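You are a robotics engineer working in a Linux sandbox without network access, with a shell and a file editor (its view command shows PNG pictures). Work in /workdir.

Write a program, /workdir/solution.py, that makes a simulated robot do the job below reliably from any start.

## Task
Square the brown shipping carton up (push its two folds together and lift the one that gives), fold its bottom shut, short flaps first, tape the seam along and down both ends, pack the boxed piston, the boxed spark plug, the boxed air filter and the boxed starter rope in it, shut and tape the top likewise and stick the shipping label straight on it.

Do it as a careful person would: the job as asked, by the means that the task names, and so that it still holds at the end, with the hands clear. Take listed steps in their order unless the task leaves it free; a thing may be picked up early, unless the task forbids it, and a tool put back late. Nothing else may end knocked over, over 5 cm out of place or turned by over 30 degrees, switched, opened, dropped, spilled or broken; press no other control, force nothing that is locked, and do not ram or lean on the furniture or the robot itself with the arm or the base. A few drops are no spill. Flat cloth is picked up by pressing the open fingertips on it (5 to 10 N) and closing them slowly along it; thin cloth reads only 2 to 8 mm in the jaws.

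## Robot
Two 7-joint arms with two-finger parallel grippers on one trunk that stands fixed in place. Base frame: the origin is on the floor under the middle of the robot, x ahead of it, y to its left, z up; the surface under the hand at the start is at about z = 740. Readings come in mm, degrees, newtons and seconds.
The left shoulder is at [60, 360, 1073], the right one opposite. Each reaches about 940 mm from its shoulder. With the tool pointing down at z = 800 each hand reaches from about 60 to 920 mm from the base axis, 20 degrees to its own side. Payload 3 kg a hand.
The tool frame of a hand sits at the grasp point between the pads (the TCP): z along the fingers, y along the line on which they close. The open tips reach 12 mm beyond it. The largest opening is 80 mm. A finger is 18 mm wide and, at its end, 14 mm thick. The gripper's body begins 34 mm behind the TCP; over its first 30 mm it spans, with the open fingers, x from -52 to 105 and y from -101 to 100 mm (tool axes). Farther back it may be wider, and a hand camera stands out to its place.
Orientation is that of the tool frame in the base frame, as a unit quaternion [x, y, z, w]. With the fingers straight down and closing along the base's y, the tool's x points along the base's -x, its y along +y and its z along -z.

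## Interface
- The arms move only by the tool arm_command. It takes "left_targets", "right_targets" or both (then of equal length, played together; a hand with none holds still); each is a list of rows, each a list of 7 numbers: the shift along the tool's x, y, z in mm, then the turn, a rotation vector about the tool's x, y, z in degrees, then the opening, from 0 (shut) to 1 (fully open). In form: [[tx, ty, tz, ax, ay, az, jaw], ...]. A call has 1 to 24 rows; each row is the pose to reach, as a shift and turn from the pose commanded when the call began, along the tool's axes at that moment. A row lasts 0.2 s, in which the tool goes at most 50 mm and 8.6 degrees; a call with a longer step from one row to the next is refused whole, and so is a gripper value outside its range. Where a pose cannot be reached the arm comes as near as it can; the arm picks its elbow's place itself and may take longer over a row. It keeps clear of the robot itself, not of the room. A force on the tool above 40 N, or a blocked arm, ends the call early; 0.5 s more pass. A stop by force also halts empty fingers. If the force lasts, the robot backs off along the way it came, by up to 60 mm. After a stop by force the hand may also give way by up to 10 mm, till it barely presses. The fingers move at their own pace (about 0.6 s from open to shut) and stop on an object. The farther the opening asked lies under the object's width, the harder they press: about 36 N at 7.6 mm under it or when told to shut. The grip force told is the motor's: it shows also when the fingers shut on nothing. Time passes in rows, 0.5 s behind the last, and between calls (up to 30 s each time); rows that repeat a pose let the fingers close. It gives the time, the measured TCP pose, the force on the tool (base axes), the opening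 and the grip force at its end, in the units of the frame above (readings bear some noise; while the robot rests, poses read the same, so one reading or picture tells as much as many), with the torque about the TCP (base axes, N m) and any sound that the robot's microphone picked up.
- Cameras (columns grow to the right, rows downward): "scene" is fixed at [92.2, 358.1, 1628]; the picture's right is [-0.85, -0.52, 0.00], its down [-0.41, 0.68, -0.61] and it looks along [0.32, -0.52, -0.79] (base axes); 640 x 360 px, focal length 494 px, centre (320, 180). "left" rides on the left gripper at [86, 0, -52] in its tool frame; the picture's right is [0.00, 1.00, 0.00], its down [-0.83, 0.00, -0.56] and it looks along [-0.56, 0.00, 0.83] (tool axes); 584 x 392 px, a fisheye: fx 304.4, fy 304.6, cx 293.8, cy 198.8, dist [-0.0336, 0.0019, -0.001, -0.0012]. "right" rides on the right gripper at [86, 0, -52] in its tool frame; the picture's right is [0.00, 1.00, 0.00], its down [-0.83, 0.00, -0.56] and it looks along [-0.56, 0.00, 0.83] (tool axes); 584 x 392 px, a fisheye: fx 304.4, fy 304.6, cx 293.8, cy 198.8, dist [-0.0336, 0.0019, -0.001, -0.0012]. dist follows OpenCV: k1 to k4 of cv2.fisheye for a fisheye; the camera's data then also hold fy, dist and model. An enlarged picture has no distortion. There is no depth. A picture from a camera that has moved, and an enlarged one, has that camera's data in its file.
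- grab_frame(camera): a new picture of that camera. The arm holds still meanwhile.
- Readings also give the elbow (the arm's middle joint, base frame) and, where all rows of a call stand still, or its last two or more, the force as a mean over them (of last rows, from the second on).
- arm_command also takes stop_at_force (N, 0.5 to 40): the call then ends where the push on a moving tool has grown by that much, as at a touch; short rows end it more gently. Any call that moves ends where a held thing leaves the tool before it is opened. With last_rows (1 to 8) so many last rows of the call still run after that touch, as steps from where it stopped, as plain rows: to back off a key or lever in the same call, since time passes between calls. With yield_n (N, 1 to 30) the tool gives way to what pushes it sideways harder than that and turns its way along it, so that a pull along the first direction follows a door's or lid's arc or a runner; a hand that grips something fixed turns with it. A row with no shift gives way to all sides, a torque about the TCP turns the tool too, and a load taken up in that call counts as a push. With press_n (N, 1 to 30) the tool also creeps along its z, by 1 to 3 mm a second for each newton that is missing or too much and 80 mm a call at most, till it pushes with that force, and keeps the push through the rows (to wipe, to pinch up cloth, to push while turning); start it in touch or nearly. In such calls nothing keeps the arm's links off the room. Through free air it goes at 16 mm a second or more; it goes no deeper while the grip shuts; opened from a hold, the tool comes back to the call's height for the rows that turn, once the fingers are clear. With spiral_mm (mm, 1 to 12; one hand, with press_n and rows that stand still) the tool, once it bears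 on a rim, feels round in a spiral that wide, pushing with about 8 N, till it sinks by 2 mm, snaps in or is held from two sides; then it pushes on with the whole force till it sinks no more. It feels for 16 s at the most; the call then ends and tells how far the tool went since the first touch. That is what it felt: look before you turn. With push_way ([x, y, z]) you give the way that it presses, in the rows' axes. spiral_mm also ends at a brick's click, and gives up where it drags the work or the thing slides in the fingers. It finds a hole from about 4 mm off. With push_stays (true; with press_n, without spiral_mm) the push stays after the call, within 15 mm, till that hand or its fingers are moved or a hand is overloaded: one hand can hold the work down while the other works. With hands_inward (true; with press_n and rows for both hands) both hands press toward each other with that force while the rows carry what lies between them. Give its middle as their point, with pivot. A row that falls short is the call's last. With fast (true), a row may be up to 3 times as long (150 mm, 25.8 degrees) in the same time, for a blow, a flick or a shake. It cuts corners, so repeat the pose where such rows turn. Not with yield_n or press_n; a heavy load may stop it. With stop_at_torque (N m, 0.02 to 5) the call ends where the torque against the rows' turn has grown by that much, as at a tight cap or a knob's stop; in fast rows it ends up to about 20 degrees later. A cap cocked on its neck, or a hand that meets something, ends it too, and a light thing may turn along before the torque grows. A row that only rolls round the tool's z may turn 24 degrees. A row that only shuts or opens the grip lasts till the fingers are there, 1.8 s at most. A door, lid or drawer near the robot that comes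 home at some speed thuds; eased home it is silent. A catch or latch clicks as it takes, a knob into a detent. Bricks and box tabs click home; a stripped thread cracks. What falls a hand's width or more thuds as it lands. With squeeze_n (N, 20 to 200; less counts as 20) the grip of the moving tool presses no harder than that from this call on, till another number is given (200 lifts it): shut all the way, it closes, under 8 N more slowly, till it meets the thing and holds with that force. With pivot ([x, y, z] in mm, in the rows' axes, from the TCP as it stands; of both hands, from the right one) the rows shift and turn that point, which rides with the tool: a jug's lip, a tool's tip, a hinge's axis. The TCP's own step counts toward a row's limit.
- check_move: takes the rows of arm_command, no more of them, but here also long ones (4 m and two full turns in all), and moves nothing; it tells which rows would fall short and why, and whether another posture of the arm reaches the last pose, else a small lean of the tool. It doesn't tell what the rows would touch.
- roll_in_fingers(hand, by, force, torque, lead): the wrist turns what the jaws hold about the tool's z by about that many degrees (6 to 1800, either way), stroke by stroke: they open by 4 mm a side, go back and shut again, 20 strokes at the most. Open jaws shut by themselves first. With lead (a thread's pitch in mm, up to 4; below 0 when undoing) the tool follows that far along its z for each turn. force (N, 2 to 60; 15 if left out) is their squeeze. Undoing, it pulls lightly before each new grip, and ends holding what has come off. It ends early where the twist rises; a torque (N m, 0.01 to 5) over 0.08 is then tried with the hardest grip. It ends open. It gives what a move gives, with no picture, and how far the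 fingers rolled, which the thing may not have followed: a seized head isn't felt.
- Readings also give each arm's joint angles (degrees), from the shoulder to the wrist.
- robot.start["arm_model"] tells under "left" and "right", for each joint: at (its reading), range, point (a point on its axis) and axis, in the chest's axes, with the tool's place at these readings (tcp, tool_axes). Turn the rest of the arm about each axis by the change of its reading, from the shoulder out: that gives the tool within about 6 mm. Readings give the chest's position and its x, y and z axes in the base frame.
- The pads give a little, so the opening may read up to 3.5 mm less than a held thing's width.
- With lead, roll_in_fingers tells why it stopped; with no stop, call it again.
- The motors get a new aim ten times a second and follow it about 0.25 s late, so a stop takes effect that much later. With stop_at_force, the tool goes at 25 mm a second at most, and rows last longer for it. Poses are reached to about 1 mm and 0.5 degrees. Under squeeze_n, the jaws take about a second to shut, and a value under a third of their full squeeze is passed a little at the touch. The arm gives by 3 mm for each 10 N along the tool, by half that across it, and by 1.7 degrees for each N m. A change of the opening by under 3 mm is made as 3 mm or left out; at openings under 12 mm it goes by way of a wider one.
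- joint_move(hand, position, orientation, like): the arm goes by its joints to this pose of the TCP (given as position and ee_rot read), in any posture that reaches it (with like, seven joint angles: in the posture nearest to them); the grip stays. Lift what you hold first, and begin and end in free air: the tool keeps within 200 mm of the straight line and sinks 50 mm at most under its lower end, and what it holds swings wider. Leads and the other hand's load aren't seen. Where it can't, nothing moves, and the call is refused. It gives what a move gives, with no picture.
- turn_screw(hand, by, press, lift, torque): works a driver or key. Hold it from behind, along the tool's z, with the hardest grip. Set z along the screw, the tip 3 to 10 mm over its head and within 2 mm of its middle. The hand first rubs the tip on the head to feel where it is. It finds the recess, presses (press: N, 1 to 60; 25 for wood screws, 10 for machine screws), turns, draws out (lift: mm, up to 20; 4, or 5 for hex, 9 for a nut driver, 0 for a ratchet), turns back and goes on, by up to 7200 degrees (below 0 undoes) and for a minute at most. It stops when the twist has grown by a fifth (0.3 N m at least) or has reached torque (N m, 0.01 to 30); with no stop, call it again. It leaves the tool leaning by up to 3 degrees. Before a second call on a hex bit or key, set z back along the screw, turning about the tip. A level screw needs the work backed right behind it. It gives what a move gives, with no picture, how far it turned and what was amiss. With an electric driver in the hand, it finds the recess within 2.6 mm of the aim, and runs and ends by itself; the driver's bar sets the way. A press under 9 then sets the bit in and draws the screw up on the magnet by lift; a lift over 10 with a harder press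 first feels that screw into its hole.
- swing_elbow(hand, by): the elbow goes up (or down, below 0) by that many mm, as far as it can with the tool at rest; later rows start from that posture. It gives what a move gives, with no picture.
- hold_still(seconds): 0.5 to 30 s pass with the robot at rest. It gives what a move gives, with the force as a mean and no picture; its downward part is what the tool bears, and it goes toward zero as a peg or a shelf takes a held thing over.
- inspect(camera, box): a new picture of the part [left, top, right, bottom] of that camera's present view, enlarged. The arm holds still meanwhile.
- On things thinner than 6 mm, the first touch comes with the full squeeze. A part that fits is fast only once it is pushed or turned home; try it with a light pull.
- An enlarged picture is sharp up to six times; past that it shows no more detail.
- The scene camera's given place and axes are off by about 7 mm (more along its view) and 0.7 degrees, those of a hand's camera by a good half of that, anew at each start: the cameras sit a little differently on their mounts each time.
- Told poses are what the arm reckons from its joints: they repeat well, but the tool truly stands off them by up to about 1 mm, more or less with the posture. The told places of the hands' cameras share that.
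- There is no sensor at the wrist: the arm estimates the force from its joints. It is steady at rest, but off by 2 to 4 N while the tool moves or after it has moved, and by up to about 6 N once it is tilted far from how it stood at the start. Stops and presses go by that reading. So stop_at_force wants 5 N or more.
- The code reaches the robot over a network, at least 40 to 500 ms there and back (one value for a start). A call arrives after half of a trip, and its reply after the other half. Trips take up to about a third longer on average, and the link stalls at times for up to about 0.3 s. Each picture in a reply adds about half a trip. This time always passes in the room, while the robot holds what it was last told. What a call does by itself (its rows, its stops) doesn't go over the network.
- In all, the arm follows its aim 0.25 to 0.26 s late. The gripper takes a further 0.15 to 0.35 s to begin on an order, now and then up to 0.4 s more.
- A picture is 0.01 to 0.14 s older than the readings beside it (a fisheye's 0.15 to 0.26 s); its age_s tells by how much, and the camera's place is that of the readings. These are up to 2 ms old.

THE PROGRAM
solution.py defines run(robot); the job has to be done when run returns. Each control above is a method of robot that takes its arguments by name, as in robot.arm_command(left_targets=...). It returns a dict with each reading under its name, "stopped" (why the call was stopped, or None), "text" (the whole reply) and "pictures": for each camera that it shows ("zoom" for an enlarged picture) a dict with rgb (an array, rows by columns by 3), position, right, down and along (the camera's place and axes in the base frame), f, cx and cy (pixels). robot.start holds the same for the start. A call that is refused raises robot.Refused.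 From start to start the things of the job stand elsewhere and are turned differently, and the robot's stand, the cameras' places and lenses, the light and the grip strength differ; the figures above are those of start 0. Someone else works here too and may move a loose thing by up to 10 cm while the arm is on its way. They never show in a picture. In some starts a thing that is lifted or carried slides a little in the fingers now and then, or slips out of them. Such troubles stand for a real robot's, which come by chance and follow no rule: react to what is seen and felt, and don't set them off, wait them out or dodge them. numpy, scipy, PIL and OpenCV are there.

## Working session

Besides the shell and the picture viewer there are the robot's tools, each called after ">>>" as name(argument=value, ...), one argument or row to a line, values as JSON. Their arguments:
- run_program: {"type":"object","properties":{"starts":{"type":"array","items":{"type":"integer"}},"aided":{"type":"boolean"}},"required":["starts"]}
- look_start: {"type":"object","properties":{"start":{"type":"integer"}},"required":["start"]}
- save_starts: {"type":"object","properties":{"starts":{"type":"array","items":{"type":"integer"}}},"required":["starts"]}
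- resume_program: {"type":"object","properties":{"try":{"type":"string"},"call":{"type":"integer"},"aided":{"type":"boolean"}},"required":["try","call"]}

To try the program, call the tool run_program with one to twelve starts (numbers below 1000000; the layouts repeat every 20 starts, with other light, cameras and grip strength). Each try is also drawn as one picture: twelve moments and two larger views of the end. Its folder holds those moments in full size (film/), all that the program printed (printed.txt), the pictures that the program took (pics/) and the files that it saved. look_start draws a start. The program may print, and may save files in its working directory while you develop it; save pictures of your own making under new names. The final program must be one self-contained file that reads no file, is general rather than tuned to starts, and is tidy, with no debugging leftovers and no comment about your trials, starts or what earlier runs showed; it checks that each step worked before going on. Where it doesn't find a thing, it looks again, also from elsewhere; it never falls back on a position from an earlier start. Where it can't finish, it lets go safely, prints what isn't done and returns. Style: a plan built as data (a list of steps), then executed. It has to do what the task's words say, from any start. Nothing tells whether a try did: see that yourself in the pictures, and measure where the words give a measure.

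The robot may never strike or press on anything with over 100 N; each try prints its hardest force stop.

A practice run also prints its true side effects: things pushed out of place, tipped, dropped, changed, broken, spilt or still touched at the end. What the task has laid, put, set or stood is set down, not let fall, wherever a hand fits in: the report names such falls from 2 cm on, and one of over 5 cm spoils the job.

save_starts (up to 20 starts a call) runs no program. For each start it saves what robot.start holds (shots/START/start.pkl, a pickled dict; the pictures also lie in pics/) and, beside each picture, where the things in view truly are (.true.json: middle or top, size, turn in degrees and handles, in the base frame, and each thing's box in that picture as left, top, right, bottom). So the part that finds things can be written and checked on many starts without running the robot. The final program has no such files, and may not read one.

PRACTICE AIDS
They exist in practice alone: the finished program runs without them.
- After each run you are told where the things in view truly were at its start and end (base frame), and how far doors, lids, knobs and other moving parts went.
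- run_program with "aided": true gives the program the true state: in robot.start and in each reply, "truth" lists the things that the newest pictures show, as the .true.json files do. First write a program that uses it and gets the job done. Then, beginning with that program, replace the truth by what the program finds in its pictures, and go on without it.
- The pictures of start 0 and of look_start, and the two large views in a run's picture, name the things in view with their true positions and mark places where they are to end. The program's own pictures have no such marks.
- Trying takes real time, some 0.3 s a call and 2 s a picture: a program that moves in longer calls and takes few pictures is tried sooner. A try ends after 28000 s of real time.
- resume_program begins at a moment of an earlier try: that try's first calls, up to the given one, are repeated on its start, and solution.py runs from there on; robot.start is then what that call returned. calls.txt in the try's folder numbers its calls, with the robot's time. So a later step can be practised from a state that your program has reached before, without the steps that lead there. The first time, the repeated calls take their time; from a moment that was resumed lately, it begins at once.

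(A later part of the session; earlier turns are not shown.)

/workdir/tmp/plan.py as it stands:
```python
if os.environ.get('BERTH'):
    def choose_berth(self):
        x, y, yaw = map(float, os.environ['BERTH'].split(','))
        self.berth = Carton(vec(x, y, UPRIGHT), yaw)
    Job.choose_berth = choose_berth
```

```bash
cd /workdir; cat src/skills.py
```

```text
# ---------------------------------------------------------------- poses of the hands

ALOFT = 1270.0                          # the tape gun swings clear of the carton at this height
CARRY = 1060.0                          # a box carried at this height clears the standing flaps
SQUARE_YAW = 266.0                      # the flat carton's heading at which both arms squeeze best
LEG = 48.0                              # how far the tape runs down an end wall
HANDLE_END = -92.0                      # from the gun's usual grip
LABEL_OFFSET = -43.0                    # from the seam to the label's middle
GUN_GRIP = tool_axes(vec(sin(26), 0, -cos(26)), X)      # so that the handle rests against the hand
GUN_RODS = [(vec(-105, 0, 0), vec(0, 0, 0), 16, 4), (vec(40, 5, 0), vec(170, -25, 0), 26, 5), (vec(48, 48, 0), vec(95, 48, 0), 28, 2)]
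PARTS = {'tape gun': [(vec(-52, 0, 0), vec(130, 22, 28)), (vec(150, -15, 0), vec(80, 60, 52)),
                      *[(HUB, vec(a, b, 52)) for a, b in ((108, 40), (80, 80), (40, 108))]],
         'label': [(-FEEDER[2] / 2 * Z, LABEL + FEEDER[2] * Z), (vec(0, 26, -FEEDER[2] / 2), FEEDER)]}
RISING = [(2, 0, 3, 22, 12, 0), (7, 0, 3, 22, 12, 0), (12, 0, 3, 18, 12, 0), (20, 8, 3, 12, 14, 0), (30, 20, 3, 10, 18, 0),
          (45, 48, 3, 8, 24, 0), (60, 85, 14, 6, 30, 0), (75, 120, 28, 4, 38, 0), (84, 135, 34, 2, 44, 3), (90, 135, 34, 0, 46, 6)]


def way_up(side, pose):
    """Out of a wall's way: up, then on up to where the arm is at ease while the hand rights itself."""
    lean = level(-pose.R[:, 2], 0)
    righted = Rotation.align_vectors([-Z], [pose.R[:, 2]])[0].as_matrix() @ pose.R
    return [pose.by(60 * Z + 25 * lean), Pose(at_ease(side, pose.p + 90 * lean, HIGH), righted, pose.jaw)]


def on_folds(fold, along, angle, slide, left_tilt, squeeze, right_tilt, press):
    """The hands on the two folds of the lying tube, opened to this angle and slid along from where its low fold was."""
    low, inset = fold + slide * along, squeeze / 2 - BOARD * sin(angle)
    left = on_wall(low + inset * along + (2 * TIP_X * sin(left_tilt) - .5) * Z, -along, Z, left_tilt, 36)
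    high = low + (LENGTH - inset + WIDTH * cos(angle)) * along + (WIDTH * sin(angle) + BOARD - press) * Z
    right = on_wall(high, along, Z, -right_tilt, 36)
    return left, right.by(8.4 * right.R[:, 2])


def squeezing(tube):
    """How the hands raise the lying tube: their poses by its angle, and the pairs to go through, the first still off the folds."""
    angle = min(90 + tube.skew, 80)
    stages = [[np.interp(angle, *np.array(RISING).T[[0, i]]) for i in range(6)]] + [stage for stage in RISING if stage[0] > angle + 1]
    pair = partial(on_folds, level(tube.c - ((LENGTH + WIDTH * cos(angle)) / 2 + stages[0][1]) * tube.along, TABLE + BOARD), tube.along)
    return pair, [pair(*stages[0][:3], -20, *stages[0][4:])] + [pair(*stage) for stage in stages]


class Clasp(namedtuple('Clasp', 'back up lead jaw')):
    """Both hands on the end walls: the fingers lie `back` and `up` from the walls' middle, and the hands are rolled by `lead`."""

    def poses(self, c, yaw, roll, tilt, squeeze=12):
        along = heading(yaw)
        middle = c + turn(along, -roll) @ (self.back * heading(yaw + 90) + self.up * Z)
        return [on_wall(middle + k * (LENGTH / 2 + BOARD - squeeze / 2) * along, k * along, turn(along, -roll - self.lead) @ Z, tilt, self.jaw)
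                for k in (-1, 1)]


STANDING_UP, TURNING_OVER = Clasp(-28, 35, 10, 14), Clasp(0, -22, 0, 36)


class Flap(namedtuple('Flap', 'hinge inward R')):
    """A point of a flap's hinge, the way it folds, and how the hand is turned that works on it."""

    @classmethod
    def of(cls, carton, index):
        k, R = (1, -1, -1, 1)[index], tool_axes(-Z, -carton.across)
        if index > 1:
            return cls(carton.c + k * WIDTH / 2 * carton.across + WALL / 2 * Z, -k * carton.across, R)
        hinge = carton.c + k * LENGTH / 2 * carton.along + 23 * heading(carton.yaw + 90 + carton.skew) + (WALL / 2 - 4) * Z
        return cls(hinge, -k * carton.along, R)

    def point(self, angle, reach, off):
        return self.hinge + reach * (Z * cos(angle) + self.inward * sin(angle)) + off * (Z * sin(angle) - self.inward * cos(angle))

    def on_edge(self, angle, lift=0):
        edge = self.point(angle, FLAP, BOARD / 2) + BOARD / 2 * sin(angle) * Z
        return Pose(edge - 7 * self.inward * sin(angle) ** 8 + (TIP + lift) * Z, self.R, 0)

    def leading(self, angle, reach=48, off=0):
        return Pose(self.point(angle, reach, BOARD + off) - self.inward * (28 + TIP_Y * np.clip((95 - angle) / 10, 0, 1)) + TIP * Z, self.R, 56)

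    def pinched(self, jaw):
        return Pose(self.hinge + self.inward * (jaw / 2 - BOARD) + (TIP - 41) * Z, self.R, jaw)


def rolling(carton, along, height, lean=0):
    """The right hand's pose for the roller's axis that far along the seam and over it; lean tips the handle ahead."""
    nose, trail = -(Z * cos(lean) + carton.along * sin(lean)), Z * sin(lean) - carton.along * cos(lean)
    axes = np.column_stack([nose, trail, np.cross(nose, trail)])
    return Pose(carton.top + along * carton.along + height * Z - axes @ ROLLER, axes @ GUN_GRIP, 0)


def gun_way(gun):
    """The right hand's way down to the gun, kept off the shoulder. An upturned gun is taken by its handle's end, so that it hangs."""
    nose = heading(gun.yaw)
    grip = Pose(gun.c + HANDLE_END * nose - 11 * Z, tool_axes(-Z, nose), 46) if gun.lean else Pose(gun.c, gun.axes @ GUN_GRIP, 46)
    reach = level(grip.p - SHOULDER['right'], 0)
    out = unit(reach) * max(0, 440 - np.linalg.norm(reach))
    return [grip.by(out).at(ALOFT), grip.by(out + 130 * Z), grip.by(out / 3 + 70 * Z), grip.by(35 * Z), grip]


def laying_over(place):
    """The way on which the hanging gun is swung past the vertical and laid on its other side, its nose pointing ahead."""
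    arc = [Pose(place + (HANDLE_END + 320 * (1 - cos(angle))) * X + 290 * sin(angle) * Z, turn(Y, -min(55, 1.2 * angle)) @ tool_axes(-Z, -X), 46)
           for angle in (90, 75, 60, 45, 30, 15, 7, 0)]
    return [Pose(at_ease('right', place, ALOFT), arc[-1].R, 46), arc[0].by(60 * Z), *arc]


def gun_route(carton):
    """The poses through which the gun passes when it tapes."""
    roller, near = partial(rolling, carton), -carton.across
    return [roller(-115, 0).by(160 * near).at(ALOFT), roller(-175, 50).by(110 * near), roller(-160, -60), roller(-130, 18), roller(-100, 12),
            roller(0, 12, 10), roller(112, 12, 10), roller(112, 12, 63), roller(135, -66, 63), roller(140, -66, 34), roller(200, 60, 25)]


def pressing(point, back, jaw):
    """The edges of both fingertips on a level face, the hand leaning toward `back`."""
    R = tool_axes(-Z * cos(25) - back * sin(25), back)
    return Pose(point - R @ vec(TIP_X, 0, TIP), R, jaw)


def straddling(carton, angle, lift=0, reach=74):
    """One finger on each long flap, near its edge, where the flaps stand at this angle."""
    apart = WIDTH / 2 - reach * sin(angle - 6) + BOARD * cos(angle)
    height = reach * cos(angle) + BOARD * (sin(angle) - 1) + lift
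    point = carton.top + 75 * carton.along - 3 * cos(angle) * carton.across + height * Z
    return pressing(point, heading(carton.yaw - 148), min(80, 2 * apart / cos(32)))


def beside_seam(carton, lift):
    return pressing(carton.top + 15 * carton.along - 64 * carton.across + lift * Z, -carton.across, 30)


def pinching(bend, forward, tilt, jaw=0, back=0):
    """The left hand on the label's end, which rises by tilt from where it bends."""
    R = tool_axes(forward * cos(tilt) - Z * sin(tilt), np.cross(forward, Z))
    tips = bend - (22 + back) * R[:, 2]
    R = turn(Z * cos(tilt) + forward * sin(tilt), 20) @ R
    return Pose(tips - TIP * R[:, 2], R, jaw)


Grip = namedtuple('Grip', 'merit pose width hang')


def grips(box, obstacles):
    """The grips across a box that clear its neighbours, rolled if need be; the box then hangs that far below the TCP."""
    for quarter, roll in product(range(4), (0, -6, 6, -12, 12, -17, 17)):
        length, width = box.size[[quarter % 2, 1 - quarter % 2]]
        toward, jaw = heading(box.yaw + 90 * quarter), width + 22
        point = box.c + np.clip(49 - length / 2, 0, length / 2 - 11) * toward
        height = max(box.size[2] - 6, 29, TIP + 5 + (jaw / 2 + TIP_Y) * abs(sin(roll)))
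        pose = Pose(level(point, TABLE + height), turn(toward, roll) @ tool_axes(-Z, toward), jaw)
        room = clearance(obstacles, hand_points(pose))
        if jaw < 84 and room > 6:
            yield Grip(min(room, 20) / 4 - abs(roll) / 4, pose, width, height - width / 2 * abs(sin(roll)))


def way_down(grip):
    """The left hand's way to a grip, from where the arm is at ease."""
    top = Pose(at_ease('left', grip.p, HIGH), tool_axes(-Z, level(grip.R[:, 0], 0)), grip.jaw)
    return [top, grip.by(120 * Z), grip.by(70 * Z), grip.by(35 * Z), grip]


def shut(poses):
    return [pose.opened(0) for pose in poses]


# ---------------------------------------------------------------- the job

class Job:
    """The steps of the job and their checks; each raises Trouble if it finds something amiss."""

    def __init__(self, robot):
        self.hands = Hands(robot)
        self.eyes = Eyes(robot, self.hands)
        self.edge = self.berth = None
        self.carton = Carton(vec(500, -180, TABLE), 280)
        self.things = {}                # what lies on the table, by name
        self.held = {}                  # for a hand that holds something: its name and the way down to where it belongs
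        self.lost = {}                  # where the things belong that have slipped out of a hand
        self.stacks = {-1: 0, 1: 0}     # heights of the near and the far stack in the carton
        self.sight = (None, None)       # the finder and the hands' state of the last look at the carton

    # ------------------------------------------------------------ small moves and looks

    def lift(self, side):
        self.hands.go(side, self.hands.aim[side].at(max(HIGH, self.hands.aim[side].p[2])), speed=35, loose=side not in self.held)

    def park(self, side):
        if max(self.hands.aim[side].gap(PARKED[side])) > 5:
            self.hands.ready(side, [PARKED[side]])

    def approach(self, pairs):
        """Brings both hands to just above the first of these pairs of poses, ready to follow them."""
        self.park('left')
        left, right = ([*way_up(side, path[0])[::-1], *path, *way_up(side, path[-1])] for side, path in zip(SIDES, zip(*pairs)))
        self.hands.ready('left', left, self.hands.ready('right', right))
        self.hands.both((left[1], right[1]), speed=35)

    def withdraw(self, *sides):
        self.hands.move(speed=30, loose=True, **{side: way_up(side, self.hands.aim[side]) for side in sides})

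    def grasp(self, side, way, name, finder, width):
        """Goes down the way, sees from above the grip that the thing is still there, takes it and goes up again."""
        hands, thing, (*descent, close, grip) = self.hands, self.things[name], way
        hands.go(side, *descent, speed=35)
        hands.trim(side)
        seen = finder([self.eyes.view(side)], thing, 20)
        require(seen and np.linalg.norm(seen.c - thing.c) < 12 and abs(wrap(seen.yaw - thing.yaw)) < 8, f'the {name} is no longer where it was')
        hands.go(side, close, speed=15)
        hands.go(side, grip, touch=8)
        require(hands.pose(side).p[2] < grip.p[2] + 5, f'something is in the way to the {name}')
        hands.set_jaw(side, 0, 6)
        self.held[side] = name, way
        hands.go(side, close.opened(0), speed=7)
        require(abs(hands.pose(side).jaw - width) < 6, f'the {name} is not in the hand')
        hands.go(side, *shut(descent[::-1]), speed=25)

    def put_back(self, side):
        """Sets what the hand holds down where it belongs."""
        hands, (_, way) = self.hands, self.held[side]
        hands.go(side, hands.aim[side].at(way[0].p[2]), speed=25)
        hands.ready(side, shut(way))
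        hands.go(side, *shut(way[1:-1]), speed=25)
        hands.go(side, way[-1].opened(0).by(-3 * Z), touch=6)
        hands.set_jaw(side, way[-1].jaw)
        self.release(side)
        hands.go(side, way[-2], speed=12, loose=True)
        hands.go(side, *way[-3:0:-1], way[0].at(HIGH), speed=35)

    def release(self, side):
        self.held.pop(side, None)
        self.hands.arms[side].load = []

    def feel_for_loss(self, side):
        """If the fingers have shut on nothing, what they held is to be sought below them."""
        if side in self.held:
            self.hands.set_jaw(side, 0)
            pose, name = self.hands.pose(side), self.held[side][0]
            if pose.jaw < 10:
                thing = self.things[name]
                self.lost.setdefault(name, thing)
                self.things[name] = thing._replace(c=level(pose.p, thing.c[2]))
                self.release(side)

    def back_off(self, side):
        hands, pose = self.hands, self.hands.aim[side]
        if pose.p[2] < HIGH - 5:
            loose = pose if side in self.held else pose.opened(min(80, pose.jaw + 20))
            hands.go(side, *[loose] * 3, loose.by(20 * self.carton.outward(pose.p) + 10 * Z), speed=8, loose=True)
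            hands.go(side, hands.aim[side].at(max(1000, pose.p[2] + 30)), speed=15, loose=True)
            if side not in self.held:
                self.withdraw(side)

    def retire(self, side):
        (self.put_back if side in self.held else self.park)(side)

    def let_go(self):
        """Backs both hands out of whatever they were at, the empty one first, and puts back what they hold."""
        for move, side in product((self.feel_for_loss, self.back_off, self.retire), sorted(SIDES, key=self.held.__contains__)):
            try:
                move(side)
            except (Trouble, self.hands.robot.Refused) as trouble:
                print(f'The {side} hand is hindered: {trouble}.')

    def see_carton(self, finder, z=TABLE):
        if self.sight[0] is not finder or self.sight[1] is not self.hands.reply:
            self.park('left')
            self.carton = self.eyes.find('carton', 'right', finder, self.carton._replace(c=level(self.carton.c, z)), height=1300)
            self.sight = (finder, self.hands.reply)
        return self.carton

    def see(self, name, side, finder):
        self.park(SIDES[side == 'left'])
        self.things[name] = self.eyes.find(name, side, finder, self.things[name])
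        return self.things[name]

    def clutter(self, but=None):
        return [part for name, thing in self.things.items() if name != but
                for part in ([thing.part(*part) for part in PARTS[name]] if name in PARTS else [thing])]

    # ------------------------------------------------------------ surveying

    def survey(self):
        """Finds the table's edge and everything on the table."""
        eyes = self.eyes
        right, left = eyes.scan('right'), eyes.scan('left')
        edge = self.edge = find_table_edge([right[2], left[2]])
< truncated lines 283-445 >
...=6, loose=True)
        hands.go('right', *[opened] * 3, opened.by(45 * Z), speed=12, loose=True)
        hands.shift('right', 110 * Z, speed=30)

    def fold(self, z, index):
        carton = self.see_carton(find_carton, z)
        flap, angle = Flap.of(carton, index), (*carton.flaps, 0)[index]
        self.carton = carton._replace(flaps=(*carton.flaps[:index], 60))
        first, last = flap.on_edge(angle) if angle < 30 else flap.leading(35), flap.pinched(40) if index < 2 else flap.on_edge(90)
        self.hands.ready('right', [first.at(HIGH), first, flap.on_edge(80), last, last.at(HIGH)])
        if angle < 30:
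            self.tip_flap(flap, angle, 80 if index < 2 else 91)
        if index < 2:
            self.crease_flap(flap)
        self.lift('right')

    def check_folded(self, z, index):
        angle = (*self.see_carton(find_carton, z).flaps, 0)[index]
        require(angle > (70 if index < 2 else 30), f'the flap stands at {angle:.0f} degrees')

    # ------------------------------------------------------------ packing

    def see_boxes(self, name):
        """Looks at this box and its neighbours; returns what is around it."""
        self.see(name, 'left', partial(find_box, name))
        for other in BOXES.keys() & self.things.keys() - {name}:
            self.things[other] = find_box(other, [self.eyes.views['left']], self.things[other], 20) or self.things[other]
        return [*self.clutter(but=name), self.carton.box]

    def draw_clear(self, name, obstacles):
        """Drags a box under the shut fingertips to where the hand has room to take it."""
        hands, box = self.hands, self.things[name]

        def merit(way):
            goal = box._replace(c=box.c + way)
            free = min(clearance(obstacles, box.points() + k * way) for k in (.3, .6, 1))
            best = max((grip.merit for grip in grips(goal, obstacles)), default=-9)
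            return best - max(0, 8 - free, self.edge + 60 - goal.c[0]) - np.linalg.norm(way) / 25

        way = max((length * heading(yaw) for length in (25, 45, 70) for yaw in range(0, 360, 30)), key=merit)
        tops = [Pose(box.c + (box.size[2] / 2 + TIP) * Z, tool_axes(-Z, heading(yaw)), 0) for yaw in range(90, 271, 15)]
        top = max(tops, key=lambda pose: min(20, *(clearance(obstacles, hand_points(pose.by(k * way))) for k in (0, 1))))
        hands.ready('left', [*way_down(top), top.by(way)])
        hands.go('left', top.by(120 * Z), top.by(20 * Z), speed=30)
        require(hands.go('left', top.by(-8 * Z), touch=6), f'the fingers missed the {name}')
        self.things[name] = box._replace(c=box.c + way)
        hands.shift('left', way - 2 * Z, speed=5)
        hands.shift('left', 25 * Z, speed=8)
        self.lift('left')

    def best_grip(self, name, obstacles, final):
        """The grip on a box with most room around the hand, most ease for the arm and least turning to the final pose."""
        options = [grip._replace(merit=grip.merit - grip.pose.gap(final)[1] / 200) for grip in grips(self.things[name], obstacles)]
        require(options, 'there is no room for the hand')
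        best = Grip(-np.inf, None, 0, 0)
        for grip in sorted(options, key=lambda grip: -grip.merit):
            if grip.merit > best.merit:
                ease = self.hands.arms['left'].best_posture(way_down(grip.pose), self.hands.joints('left'))[1]
                best = max(best, grip._replace(merit=grip.merit - max(0, 8 - ease)), key=lambda grip: grip.merit)
        return best

    def pack(self, name):
        """Sets a box on the lower of two stacks in the carton's middle, where the short flaps pass them."""
        hands, carton = self.hands, self.see_carton(find_carton, UPRIGHT)
        obstacles = self.see_boxes(name)
        if not any(grips(self.things[name], obstacles)):
            self.draw_clear(name, obstacles)
            obstacles = self.see_boxes(name)
        side = min(self.stacks, key=self.stacks.get)
        floor = Pose(level(carton.c + 28 * side * carton.across, TABLE + BOARD + self.stacks[side]), tool_axes(-Z, -side * carton.across), 0)
        _, grip, width, hang = self.best_grip(name, obstacles, floor)
        way, place = way_down(grip), floor.by(hang * Z)
        hands.ready('left', way)
        self.grasp('left', way, name, partial(find_box, name), width)
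        hands.ready('left', [place.at(CARRY), place])
        hands.go('left', place.by(175 * Z), speed=20)
        hands.trim('left')
        hands.go('left', place.by(110 * Z), speed=8)
        hands.go('left', place.by(35 * Z), speed=12)
        hands.go('left', place.at(max(place.p[2] - 3, TABLE + 35)), touch=6)
        require(abs(hands.pose('left').jaw - width) < 6, f'the {name} is no longer in the hand')
        hands.set_jaw('left', width + 18)
        self.release('left')
        self.stacks[side] += self.things.pop(name).size[2]
        hands.shift('left', 30 * Z, speed=8)
        hands.go('left', hands.aim['left'].at(CARRY), speed=20)
        self.lift('left')

    def check_packed(self, name):
        """Sees the box in the carton, unless the hand has felt it come to rest there."""
        carton = self.see_carton(find_carton, UPRIGHT)
        require(name not in self.things or shows_inside(self.eyes.views['right'], carton, name), f'the {name} is not in the carton')
        self.things.pop(name, None)

    # ------------------------------------------------------------ taping

    def take_gun(self, gun, route):
        """Takes the gun in a posture from which the arm can go on along the route."""
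        hands, way = self.hands, gun_way(gun)
        require(clearance([self.carton.box, self.things['leaflet']], hand_points(way[-1])) > 5, 'there is no room to take the tape gun')
        postures = hands.arms['right'].best_posture(route, hands.joints('right'))[0]
        require(postures is not None, 'the tape gun cannot be brought there')
        hands.ready('right', [*way, *way[::-1]], like=postures[0])
        self.grasp('right', way, 'tape gun', find_gun, HANDLE_WIDTH)
        hands.arms['right'].load = [(a @ GUN_GRIP, b @ GUN_GRIP, radius, n) for a, b, radius, n in GUN_RODS]

    def return_gun(self):
        """Brings a gun that has slipped out of the hand back to its place; if it lies upturned, it is first turned over aside."""
        for _ in range(2 if 'tape gun' in self.lost else 0):
            gun, home = self.see('tape gun', 'right', find_gun), self.lost['tape gun']
            goal = home._replace(c=vec(self.edge + 150, -600, home.c[2]), yaw=0) if gun.lean else home
            way = laying_over(goal.c) if gun.lean else gun_way(goal)
            self.take_gun(gun, way)
            self.held['right'] = 'tape gun', way
            self.put_back('right')
            self.things['tape gun'] = goal
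            if not gun.lean:
                del self.lost['tape gun']
                break

    def check_gun_back(self):
        require('tape gun' not in self.lost, 'the tape gun is not in its place')

    def hold_shut(self, carton, route):
        """Brings the gun to the seam's first end and presses the long flaps down with the left hand."""
        hands, near = self.hands, -carton.across
        postures = hands.ready('right', route)
        hands.go('right', *route[1:3], speed=20)
        above, flat, aside = straddling(carton, 35, 25), straddling(carton, 90), beside_seam(carton, 0)
        hands.ready('left', [above.by(200 * near + 60 * Z), above, flat, flat, aside, aside], postures[[2, 2, 2, 4, 4, 5]])
        hands.go('left', above, speed=30)
        hands.trim('left')
        hands.go('left', *[straddling(carton, angle) for angle in (35, *range(42, 91, 6))], speed=4)
        hands.go('left', flat.by(-14 * Z), speed=2)
        require(-11 < hands.pose('left').p[2] - flat.p[2] < 4, 'the long flaps are not held flat')

    def bear(self, pose, normal, force, unloaded):
        """Eases the roller onto a face till it bears on it with this force; returns the shift that took."""
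        hands, arm = self.hands, pose.R @ GUN_GRIP.T @ ROLLER / 1000
        compliance, weights = .25 + 18 * np.sum(np.cross(arm, normal) ** 2), vec(1, 18)[:, None]
        wrenches = np.array([(weights * [axis, np.cross(arm, axis)]).ravel() for axis in np.eye(3)]).T
        shift = 0
        for _ in range(12):
            hands.go('right', pose.by(-shift * normal), speed=3)
            missing = force - normal @ np.linalg.lstsq(wrenches, (weights * (hands.wrench('right') - unloaded)).ravel())[0]
            if abs(missing) < force / 5:
                return -shift * normal
            shift += np.clip(missing * compliance, -3, 3)
        raise Trouble('the roller does not meet the carton')

    def roll_tape(self, carton):
        """Rolls the tape up the first end, along the seam and down the other end, and cuts it."""
        hands, roller, along = self.hands, partial(rolling, carton), carton.along
        hands.go('right', roller(-155, -LEG), speed=10)
        hands.trim('right')
        unloaded = hands.wrench('right')
        off = self.bear(roller(-142, -LEG), -along, 3.5, unloaded)
        hands.heard.clear()
        hands.go('right', *[roller(*at).by(off) for at in ((-137, -LEG), (-132, -LEG), (-132, -LEG), (-132, 12), (-130, 19))], speed=4)
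        require(hands.hears('rip'), 'the tape does not take on the carton')
        hands.go('right', roller(-114, 19), speed=4)
        off = self.bear(roller(-110, 13), Z, 9, hands.wrench('right')) + 4 * Z
        hands.go('right', roller(-100, 9).by(off), speed=4)
        require(hands.pose('right').jaw < HANDLE_WIDTH + 3, 'the roller is caught')
        hands.go('left', straddling(carton, 90, 25), beside_seam(carton, 25), beside_seam(carton, 6), speed=15, spin=6)
        hands.go('left', beside_seam(carton, -14), speed=2)
        hands.go('right', roller(-40, 9, 10).by(off), roller(112, 9, 10).by(off), speed=8)
        hands.go('right', *[roller(112, 9 - lean / 40, lean).by(off) for lean in (25, 40, 52, 63)], speed=8, spin=2.5)
        hands.go('right', *[roller(*at, 63).by(off) for at in ((124, 7), (134, 5), (143, -1), (147, -19), (143, -19))], speed=4)
        hands.trim('right')
        unloaded = hands.wrench('right')
        off = self.bear(roller(139, -19, 63), along, 6, unloaded)
        off += self.bear(roller(139, -34, 63).by(off), along, 6, unloaded)
        hands.go('right', roller(139, -LEG, 63).by(off), speed=4)
        hands.heard.clear()
        for lean in (50, 44, 41, 38, 35, 32):
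            hands.go('right', roller(128 + max(12, 26 * cos(lean) - 11 * sin(lean)), -LEG, lean).by(off), speed=3, spin=2)
            if hands.hears('snap'):
                break
        hands.go('right', roller(165, -LEG, lean), speed=5)
        hands.go('right', roller(200, 60, 25), speed=15)

    def tape(self, z):
        self.return_gun()
        carton = self.see_carton(find_folded_carton, z)
        gun, route = self.see('tape gun', 'right', find_gun), gun_route(carton)
        require(not gun.lean, 'the tape gun lies upturned')
        self.take_gun(gun, route)
        self.hold_shut(carton, route)
        self.roll_tape(carton)
        self.withdraw('left')
        self.park('left')
        self.put_back('right')

    def check_taped(self, z):
        """Sees that the flaps stay shut, and that the tape runs along the seam and down both ends."""
        carton = self.see_carton(find_shut_carton, z)
        seam = taped_share(self.eyes.views['right'], carton.top - 110 * carton.along, 220 * carton.along, carton.across)
        require(seam > .8, 'the seam is not taped')
        for side, k in (('right', 1), ('left', -1)):
            end = carton.top + k * (LENGTH / 2 + BOARD) * carton.along
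            self.park(SIDES[side == 'left'])
            view = self.eyes.look(side, at_ease(side, end + k * 250 * carton.along, HIGH + 20), end)
            require(taped_share(view, end - 10 * Z, -28 * Z, carton.across) > .6, f'the tape does not run down the {side} end')

    # ------------------------------------------------------------ label

    def lay_label(self):
        """Peels the label off its feeder and lays it on the near long flap, far end first."""
        hands, carton = self.hands, self.see_carton(find_shut_carton, UPRIGHT)
        label = self.see('label', 'left', find_label)
        forward = heading(label.yaw + 90)
        pinch = pinching(label.c - 19 * forward, forward, 35, 56)
        before, off = pinch.by(-50 * forward), pinch.opened(0).by(200 * Z - 30 * forward)
        hands.ready('left', [before.by(200 * Z), before, pinch, off])
        hands.go('left', before, speed=25)
        hands.trim('left')
        hands.go('left', pinch, speed=8)
        hands.set_jaw('left', 0, 6)
        hands.go('left', pinch.opened(0).by(35 * Z - 15 * forward), speed=4, loose=True)
        hands.go('left', off, speed=20, loose=True)
        far_end = carton.top + LABEL_OFFSET * carton.across + LABEL[1] / 2 * carton.along

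        def laying(slope, tilt, lift=0, jaw=0, back=0):
            return pinching(far_end + LABEL[1] * 2 / 3 * (Z * sin(slope) - carton.along * cos(slope)) + lift * Z, carton.along, tilt, jaw, back)

        hands.ready('left', [laying(47, 35, 90), laying(47, 35), laying(0, 58), laying(0, 58, 120)])
        hands.go('left', laying(47, 35, 10), speed=10, loose=True)
        hands.trim('left')
        hands.go('left', laying(47, 35, -1), laying(35, 41), laying(25, 47), laying(12, 54), laying(0, 58, 2.5), speed=4, loose=True)
        hands.set_jaw('left', 16)
        hands.go('left', laying(0, 58, 2.5, 16, 30), speed=3, loose=True)
        hands.go('left', laying(0, 58, 120, 16, 30), speed=20)
        self.withdraw('left')

    def label_on_carton(self):
        carton = self.see_carton(find_shut_carton, UPRIGHT)
        label = find_label([self.eyes.views['right']], Thing(carton.top + LABEL_OFFSET * carton.across, carton.yaw + 90, LABEL), 35)
        require(label, 'the label is not on the carton')
        return label

    def press_label(self):
        hands, label = self.hands, self.label_on_carton()
        spots = [Pose(label.c + off * label.axes[:, 1] + TIP * Z, tool_axes(-Z, self.carton.along), 24) for off in (-38, 0, 38)]
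        hands.ready('right', [spots[0].at(HIGH), *spots])
        for spot in spots:
            hands.go('right', spot.by(12 * Z), speed=30)
            require(hands.go('right', spot.by(-12 * Z), touch=10), 'the fingers do not meet the label')
            hands.go('right', *[hands.aim['right']] * 3, spot.by(12 * Z), speed=8)
        self.lift('right')

    def check_label(self):
        slant = wrap(self.label_on_carton().yaw - self.carton.yaw - 90)
        require(abs(slant) < 6, f'the label is {abs(slant):.0f} degrees askew')

    def clear_hands(self):
        for side in SIDES:
            self.park(side)

    def check_clear(self):
        require(all(self.hands.pose(side).p[2] > HIGH - 20 for side in SIDES), 'a hand is not clear')
```

```bash
cd /workdir; sed -n 278,450p src/skills.py; cat src/plan.py
```

```text
    def survey(self):
        """Finds the table's edge and everything on the table."""
        eyes = self.eyes
        right, left = eyes.scan('right'), eyes.scan('left')
        edge = self.edge = find_table_edge([right[2], left[2]])
        searches = [('carton', 'right', right[2:3], find_tube, Carton(vec(edge + 170, -180, TABLE), 280), 240),
                    ('tape gun', 'right', right[3:], find_gun, Thing(vec(edge + 180, -500, TABLE + 29), 0, np.zeros(3)), 150),
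                    ('label', 'left', left[2:], find_label, Thing(vec(edge + 330, 170, TABLE + FEEDER[2]), 270, LABEL), 300)]
        searches += [(name, 'left', left[::2], partial(find_box, name), Thing(vec(edge + 230, 170, TABLE), 0, size), 300)
                     for name, (size, *_) in BOXES.items()]
        searches += [('leaflet', 'right', right[:3], find_leaflet, Thing(vec(edge + 510, -220, TABLE + 133), 270, LEAFLET, -27), 240)]
        for name, side, views, finder, guess, reach in searches:
            self.park(SIDES[side == 'left'])
            self.things[name] = finder(views, guess, reach) or eyes.find(name, side, finder, guess, reach)
        self.carton = self.things.pop('carton')
        for arm in self.hands.arms.values():
            arm.obstacles = [self.things['leaflet']]

    def check_found(self):
        require(self.things.keys() == {*BOXES, *PARTS, 'leaflet'}, 'not all things are found')

    def choose_berth(self):
        """Where the carton is worked on: within easy reach, and with room for the hands at both its ends."""
        x, y, yaw = (np.interp(self.edge, (230, 330, 430), values) for values in ((452, 498, 532), (-200, -200, -180), (250, 241, 236)))
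        easiest, clutter = Carton(vec(x, y, UPRIGHT), yaw), self.clutter()

        def merit(place):
            hands = [hand_points(pose) for pose in TURNING_OVER.poses(place.c, place.yaw, 180, 118, -36)]
            room = min(clearance(clutter, np.vstack(hands)), clearance(clutter, place.box.points()) - 20)
            return min(room, 15) - np.linalg.norm(place.c - easiest.c) / 10

        self.berth = max((easiest._replace(c=easiest.c + vec(x, y, 0)) for x in (-15, 0, 15) for y in range(-45, 76, 15)), key=merit)

    # ------------------------------------------------------------ squaring

    def room_for_squaring(self, flat):
        """The nearest place for the flat carton where the hands fit beside both folds."""
        clutter = self.clutter()
        points = np.vstack([thing.points() for thing in clutter])
        points = points[points[:, 2] < TABLE + 140]
        paths = zip(*squeezing(Carton(np.zeros(3), 0, -88))[1])
        hands = np.vstack([hand_points(pose) for path in paths for a, b in zip(path, path[1:]) for pose in [a, *a.toward(b, 2)][:2]])
        hands = np.unique(hands[hands[:, 2] < TABLE + FEEDER[2] + 10].round(), axis=0)
        untouched = min(5, flat.distances(points).min())

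        def merit(goal):
            room = clearance(clutter, level(goal.c, 0) + hands @ goal.axes.T)
            way = [Thing(flat.c + k * (goal.c - flat.c), flat.yaw + k * (goal.yaw - flat.yaw), flat.size) for k in (.25, .5, .75, 1)]
            rubbing = max(untouched - min(step.distances(points).min() for step in way), self.edge + 90 - goal.c[0], 0)
            moved = np.linalg.norm(goal.c - flat.c) + 2 * abs(goal.yaw - flat.yaw)
            cramped = max(0, abs(goal.yaw - SQUARE_YAW) - (goal.c[0] - 320) / 20) + max(0, abs(goal.c[0] - 530) - 90) / 4
            return min(room, 14) + 2 * min(room, 7) - 2 * rubbing - .04 * moved - 2 * (moved > 0) - 2 * cramped

        return max((Thing(flat.c + vec(x, y, 0), yaw, flat.size) for x in range(-90, 76, 15) for y in range(-75, 76, 15)
                    for yaw in (flat.yaw, *(SQUARE_YAW + np.arange(-12, 13, 6)))), key=merit)

    def make_room(self):
        """Slides the flat carton under the fingertips to where it can be squared."""
        hands, tube = self.hands, self.see_carton(find_tube)
        flat = Thing(level(tube.c, TABLE + 5), tube.yaw, vec(LENGTH + WIDTH, WALL + 2 * FLAP, 10))
        goal = self.room_for_squaring(flat)
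        if tube.skew > -80 or np.allclose([*goal.c, goal.yaw], [*flat.c, flat.yaw]):
            return

        def pair(k, height):
            c, along = flat.c + k * (goal.c - flat.c), heading(flat.yaw + k * (goal.yaw - flat.yaw))
            return [Pose(level(c + off * along, TABLE + height + TIP), tool_axes(-Z, np.sign(off) * along), 36) for off in (-95, 135)]

        self.approach([pair(k, 10) for k in (0, .5, 1)])
        hands.both(pair(0, 40), speed=20)
        hands.both(pair(0, 16), speed=8)
        hands.both(pair(0, 5), speed=2)
        self.carton = tube._replace(c=goal.c, yaw=goal.yaw)
        hands.both(*[pair(k, 5) for k in np.linspace(.2, 1, 5)], speed=6, spin=2)
        hands.both(pair(1, 20), speed=5)
        self.withdraw(*SIDES)

    def square_up(self):
        """Squeezes the folds together, lifts the one that gives and bends the tube past square, so that it stays."""
        self.make_room()
        hands, tube = self.hands, self.see_carton(find_tube)
        along, (pair, (wide, *rising)) = tube.along, squeezing(tube)

        def leaning(*angles, press=0):
            return [pair(angle, 135, 0, 0, 46, press)[1] for angle in angles]

        self.approach([wide, *rising])
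        hands.both([pose.by(30 * Z) for pose in wide], speed=15)
        hands.both([pose.by(12 * Z) for pose in wide], speed=6)
        hands.both(wide, speed=4)
        hands.both(rising[0], speed=3)
        hands.both(rising[1], speed=2)
        self.carton = tube._replace(c=tube.c + 45 * along)
        hands.both(*rising[2:], speed=5, spin=2)
        hands.shift('left', -20 * along + 20 * Z, speed=5)
        self.withdraw('left')
        self.park('left')
        hands.go('right', *leaning(100, 110, 120, 128, press=6), speed=6)
        hands.go('right', *leaning(138, press=6), touch=10)
        hands.go('right', *leaning(125, 112, 100), speed=8)
        hands.shift('right', 25 * along + 35 * Z, speed=6)
        hands.shift('right', 40 * along + 30 * Z, speed=15)
        self.withdraw('right')

    def check_square(self):
        require(abs(self.see_carton(find_tube).skew) < 20, 'the carton does not stay square')

    # ------------------------------------------------------------ carrying the carton

    def transport(self, clasp, stages):
        """Clasps the carton by its end walls, carries it through the stages (middle, yaw, roll, hands' tilt) and lets go."""
        hands = self.hands
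        pairs = [clasp.poses(*stage) for stage in stages]
        wide, free = clasp.poses(*stages[0], -36), clasp.poses(*stages[-1], -36)
        self.approach([wide, *pairs, free])
        hands.both(wide, speed=15)
        unloaded = hands.force('left') - hands.force('right')
        hands.both(pairs[0], speed=4)
        require((unloaded - hands.force('left') + hands.force('right')) @ heading(stages[0][1]) > 10, 'the carton is not between the hands')
        try:
            hands.both(*pairs[1:-1], speed=14, spin=5)
        except Trouble:
            hands.both([hands.aim[side].at(TABLE + 35) for side in SIDES], touch=8)
            raise
        self.carton = Carton(*stages[-1][:2])
        hands.both(pairs[-1], speed=4)
        hands.both(free, speed=6)
        self.withdraw(*SIDES)

    def stand_up(self):
        """Stands the tube on its top flaps at the berth."""
        self.choose_berth()
        tube, goal, yaw = self.see_carton(find_tube), level(self.berth.c, ON_FLAPS), self.berth.yaw
        self.transport(STANDING_UP, [(tube.c + lift * Z, tube.yaw, 0, 45) for lift in (0, 70)] + [
            (goal + lift * Z, yaw, roll, tilt) for lift, roll, tilt in ((55, 25, 55), (55, 60, 70), (35, 90, 82), (10, 90, 82), (-1, 90, 82))])

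    def turn_upright(self):
        """Rolls the carton over, onto its taped bottom."""
        self.choose_berth()
        carton, goal, yaw = self.see_carton(find_shut_carton, ON_FLAPS), self.berth.c, self.berth.yaw
        self.transport(TURNING_OVER, [(carton.c + lift * Z, carton.yaw, 0, 47) for lift in (0, 40)]
                       + [(level(goal, ON_FLAPS + 55), yaw, roll, 55 + roll / 3) for roll in range(0, 181, 30)]
                       + [(goal + lift * Z, yaw, 180, 118) for lift in (10, -1)])

    def check_standing(self, z):
        require(abs(self.carton.c[2] - z) < 5, 'the carton has not been turned')
        self.see_carton(find_carton, z)

    # ------------------------------------------------------------ flaps

    def tip_flap(self, flap, angle, final):
        """Sets the shut fingertips on the edge of a flap that stands at this angle, and leads it inward along its arc."""
        hands, on_edge = self.hands, flap.on_edge
        hands.go('right', on_edge(angle, 25), speed=35)
        hands.trim('right')
        hands.go('right', on_edge(angle, 5), speed=8)
        require(hands.go('right', on_edge(angle, -7), touch=5) or angle > 10, 'the fingers missed the edge of a flap')
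        felt = np.clip(hands.aim['right'].p[2] - on_edge(angle).p[2], -3, 3)
        hands.go('right', *[on_edge(at, felt + lift) for at, lift in ((0, -4), (5, -5), (10, -5), (20, -3.5), (30, -1)) if at >= angle], speed=5)
        hands.go('right', *[on_edge(at) for at in np.linspace(40, final, 5)], speed=8)
        hands.go('right', *[on_edge(at, 5) for at in (70, 55, 40)], on_edge(40, 45), speed=18)

    def crease_flap(self, flap):
        """Leads a half folded short flap into the carton and pinches it against its wall, so that it springs back to level."""
        hands, first, opened = self.hands, flap.leading(35, off=8), flap.pinched(56).by(-4 * flap.inward)
        hands.go('right', first.at(hands.aim['right'].p[2]), first, speed=20)
        hands.go('right', *[flap.leading(angle) for angle in (45, 60, 75, 85, 95, 110, 125)], flap.leading(138, 50), speed=7, loose=True)
        hands.go('right', *[flap.pinched(jaw) for jaw in (40, 40, 30, 30, 23, 23, 23)], speed=6, loose=True)
        hands.go('right', *[opened] * 3, opened.by(45 * Z), speed=12, loose=True)
        hands.shift('right', 110 * Z, speed=30)

    def fold(self, z, index):
        carton = self.see_carton(find_carton, z)

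# ---------------------------------------------------------------- the plan

Step = namedtuple('Step', 'name action check vital', defaults=[True])
ATTEMPTS = 3


def shutting(end, z):
    flaps = ('first short', 'second short', 'first long', 'second long')
    return [*[Step(f'fold the {flap} {end} flap', partial(Job.fold, z=z, index=index), partial(Job.check_folded, z=z, index=index))
              for index, flap in enumerate(flaps)],
            Step(f'tape the {end}', partial(Job.tape, z=z), partial(Job.check_taped, z=z)),
            Step('have the tape gun back in its place', Job.return_gun, Job.check_gun_back, vital=False)]


PLAN = [
    Step('find the things', Job.survey, Job.check_found),
    Step('square the carton up', Job.square_up, Job.check_square),
    Step('stand the carton bottom up', Job.stand_up, partial(Job.check_standing, z=ON_FLAPS)),
    *shutting('bottom', ON_FLAPS),
    Step('turn the carton upright', Job.turn_upright, partial(Job.check_standing, z=UPRIGHT)),
    *[Step(f'pack the {name}', partial(Job.pack, name=name), partial(Job.check_packed, name=name)) for name in BOXES],
    *shutting('top', UPRIGHT),
    Step('lay the label on', Job.lay_label, Job.label_on_carton),
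    Step('press the label down', Job.press_label, Job.check_label),
    Step('clear the hands', Job.clear_hands, Job.check_clear),
]


def succeeds(job, name, deed):
    try:
        deed(job)
    except (Trouble, job.hands.robot.Refused) as trouble:
        print(f'Trying to {name}: {trouble}.')
        job.let_go()
        return False
    return True


def carry_out(job, step):
    """Tries the step till its check passes."""
    for _ in range(ATTEMPTS):
        succeeds(job, step.name, step.action)
        if job.held:
            break
        if succeeds(job, step.name, step.check):
            return True
    return False


def run(robot):
    job, undone = Job(robot), []
    for step in PLAN:
        if job.held or any(earlier.vital for earlier in undone) or not carry_out(job, step):
            undone.append(step)
    print('Not done: ' + '; '.join(step.name for step in undone) + '.' if undone else 'The carton is packed, taped and labelled.')
```

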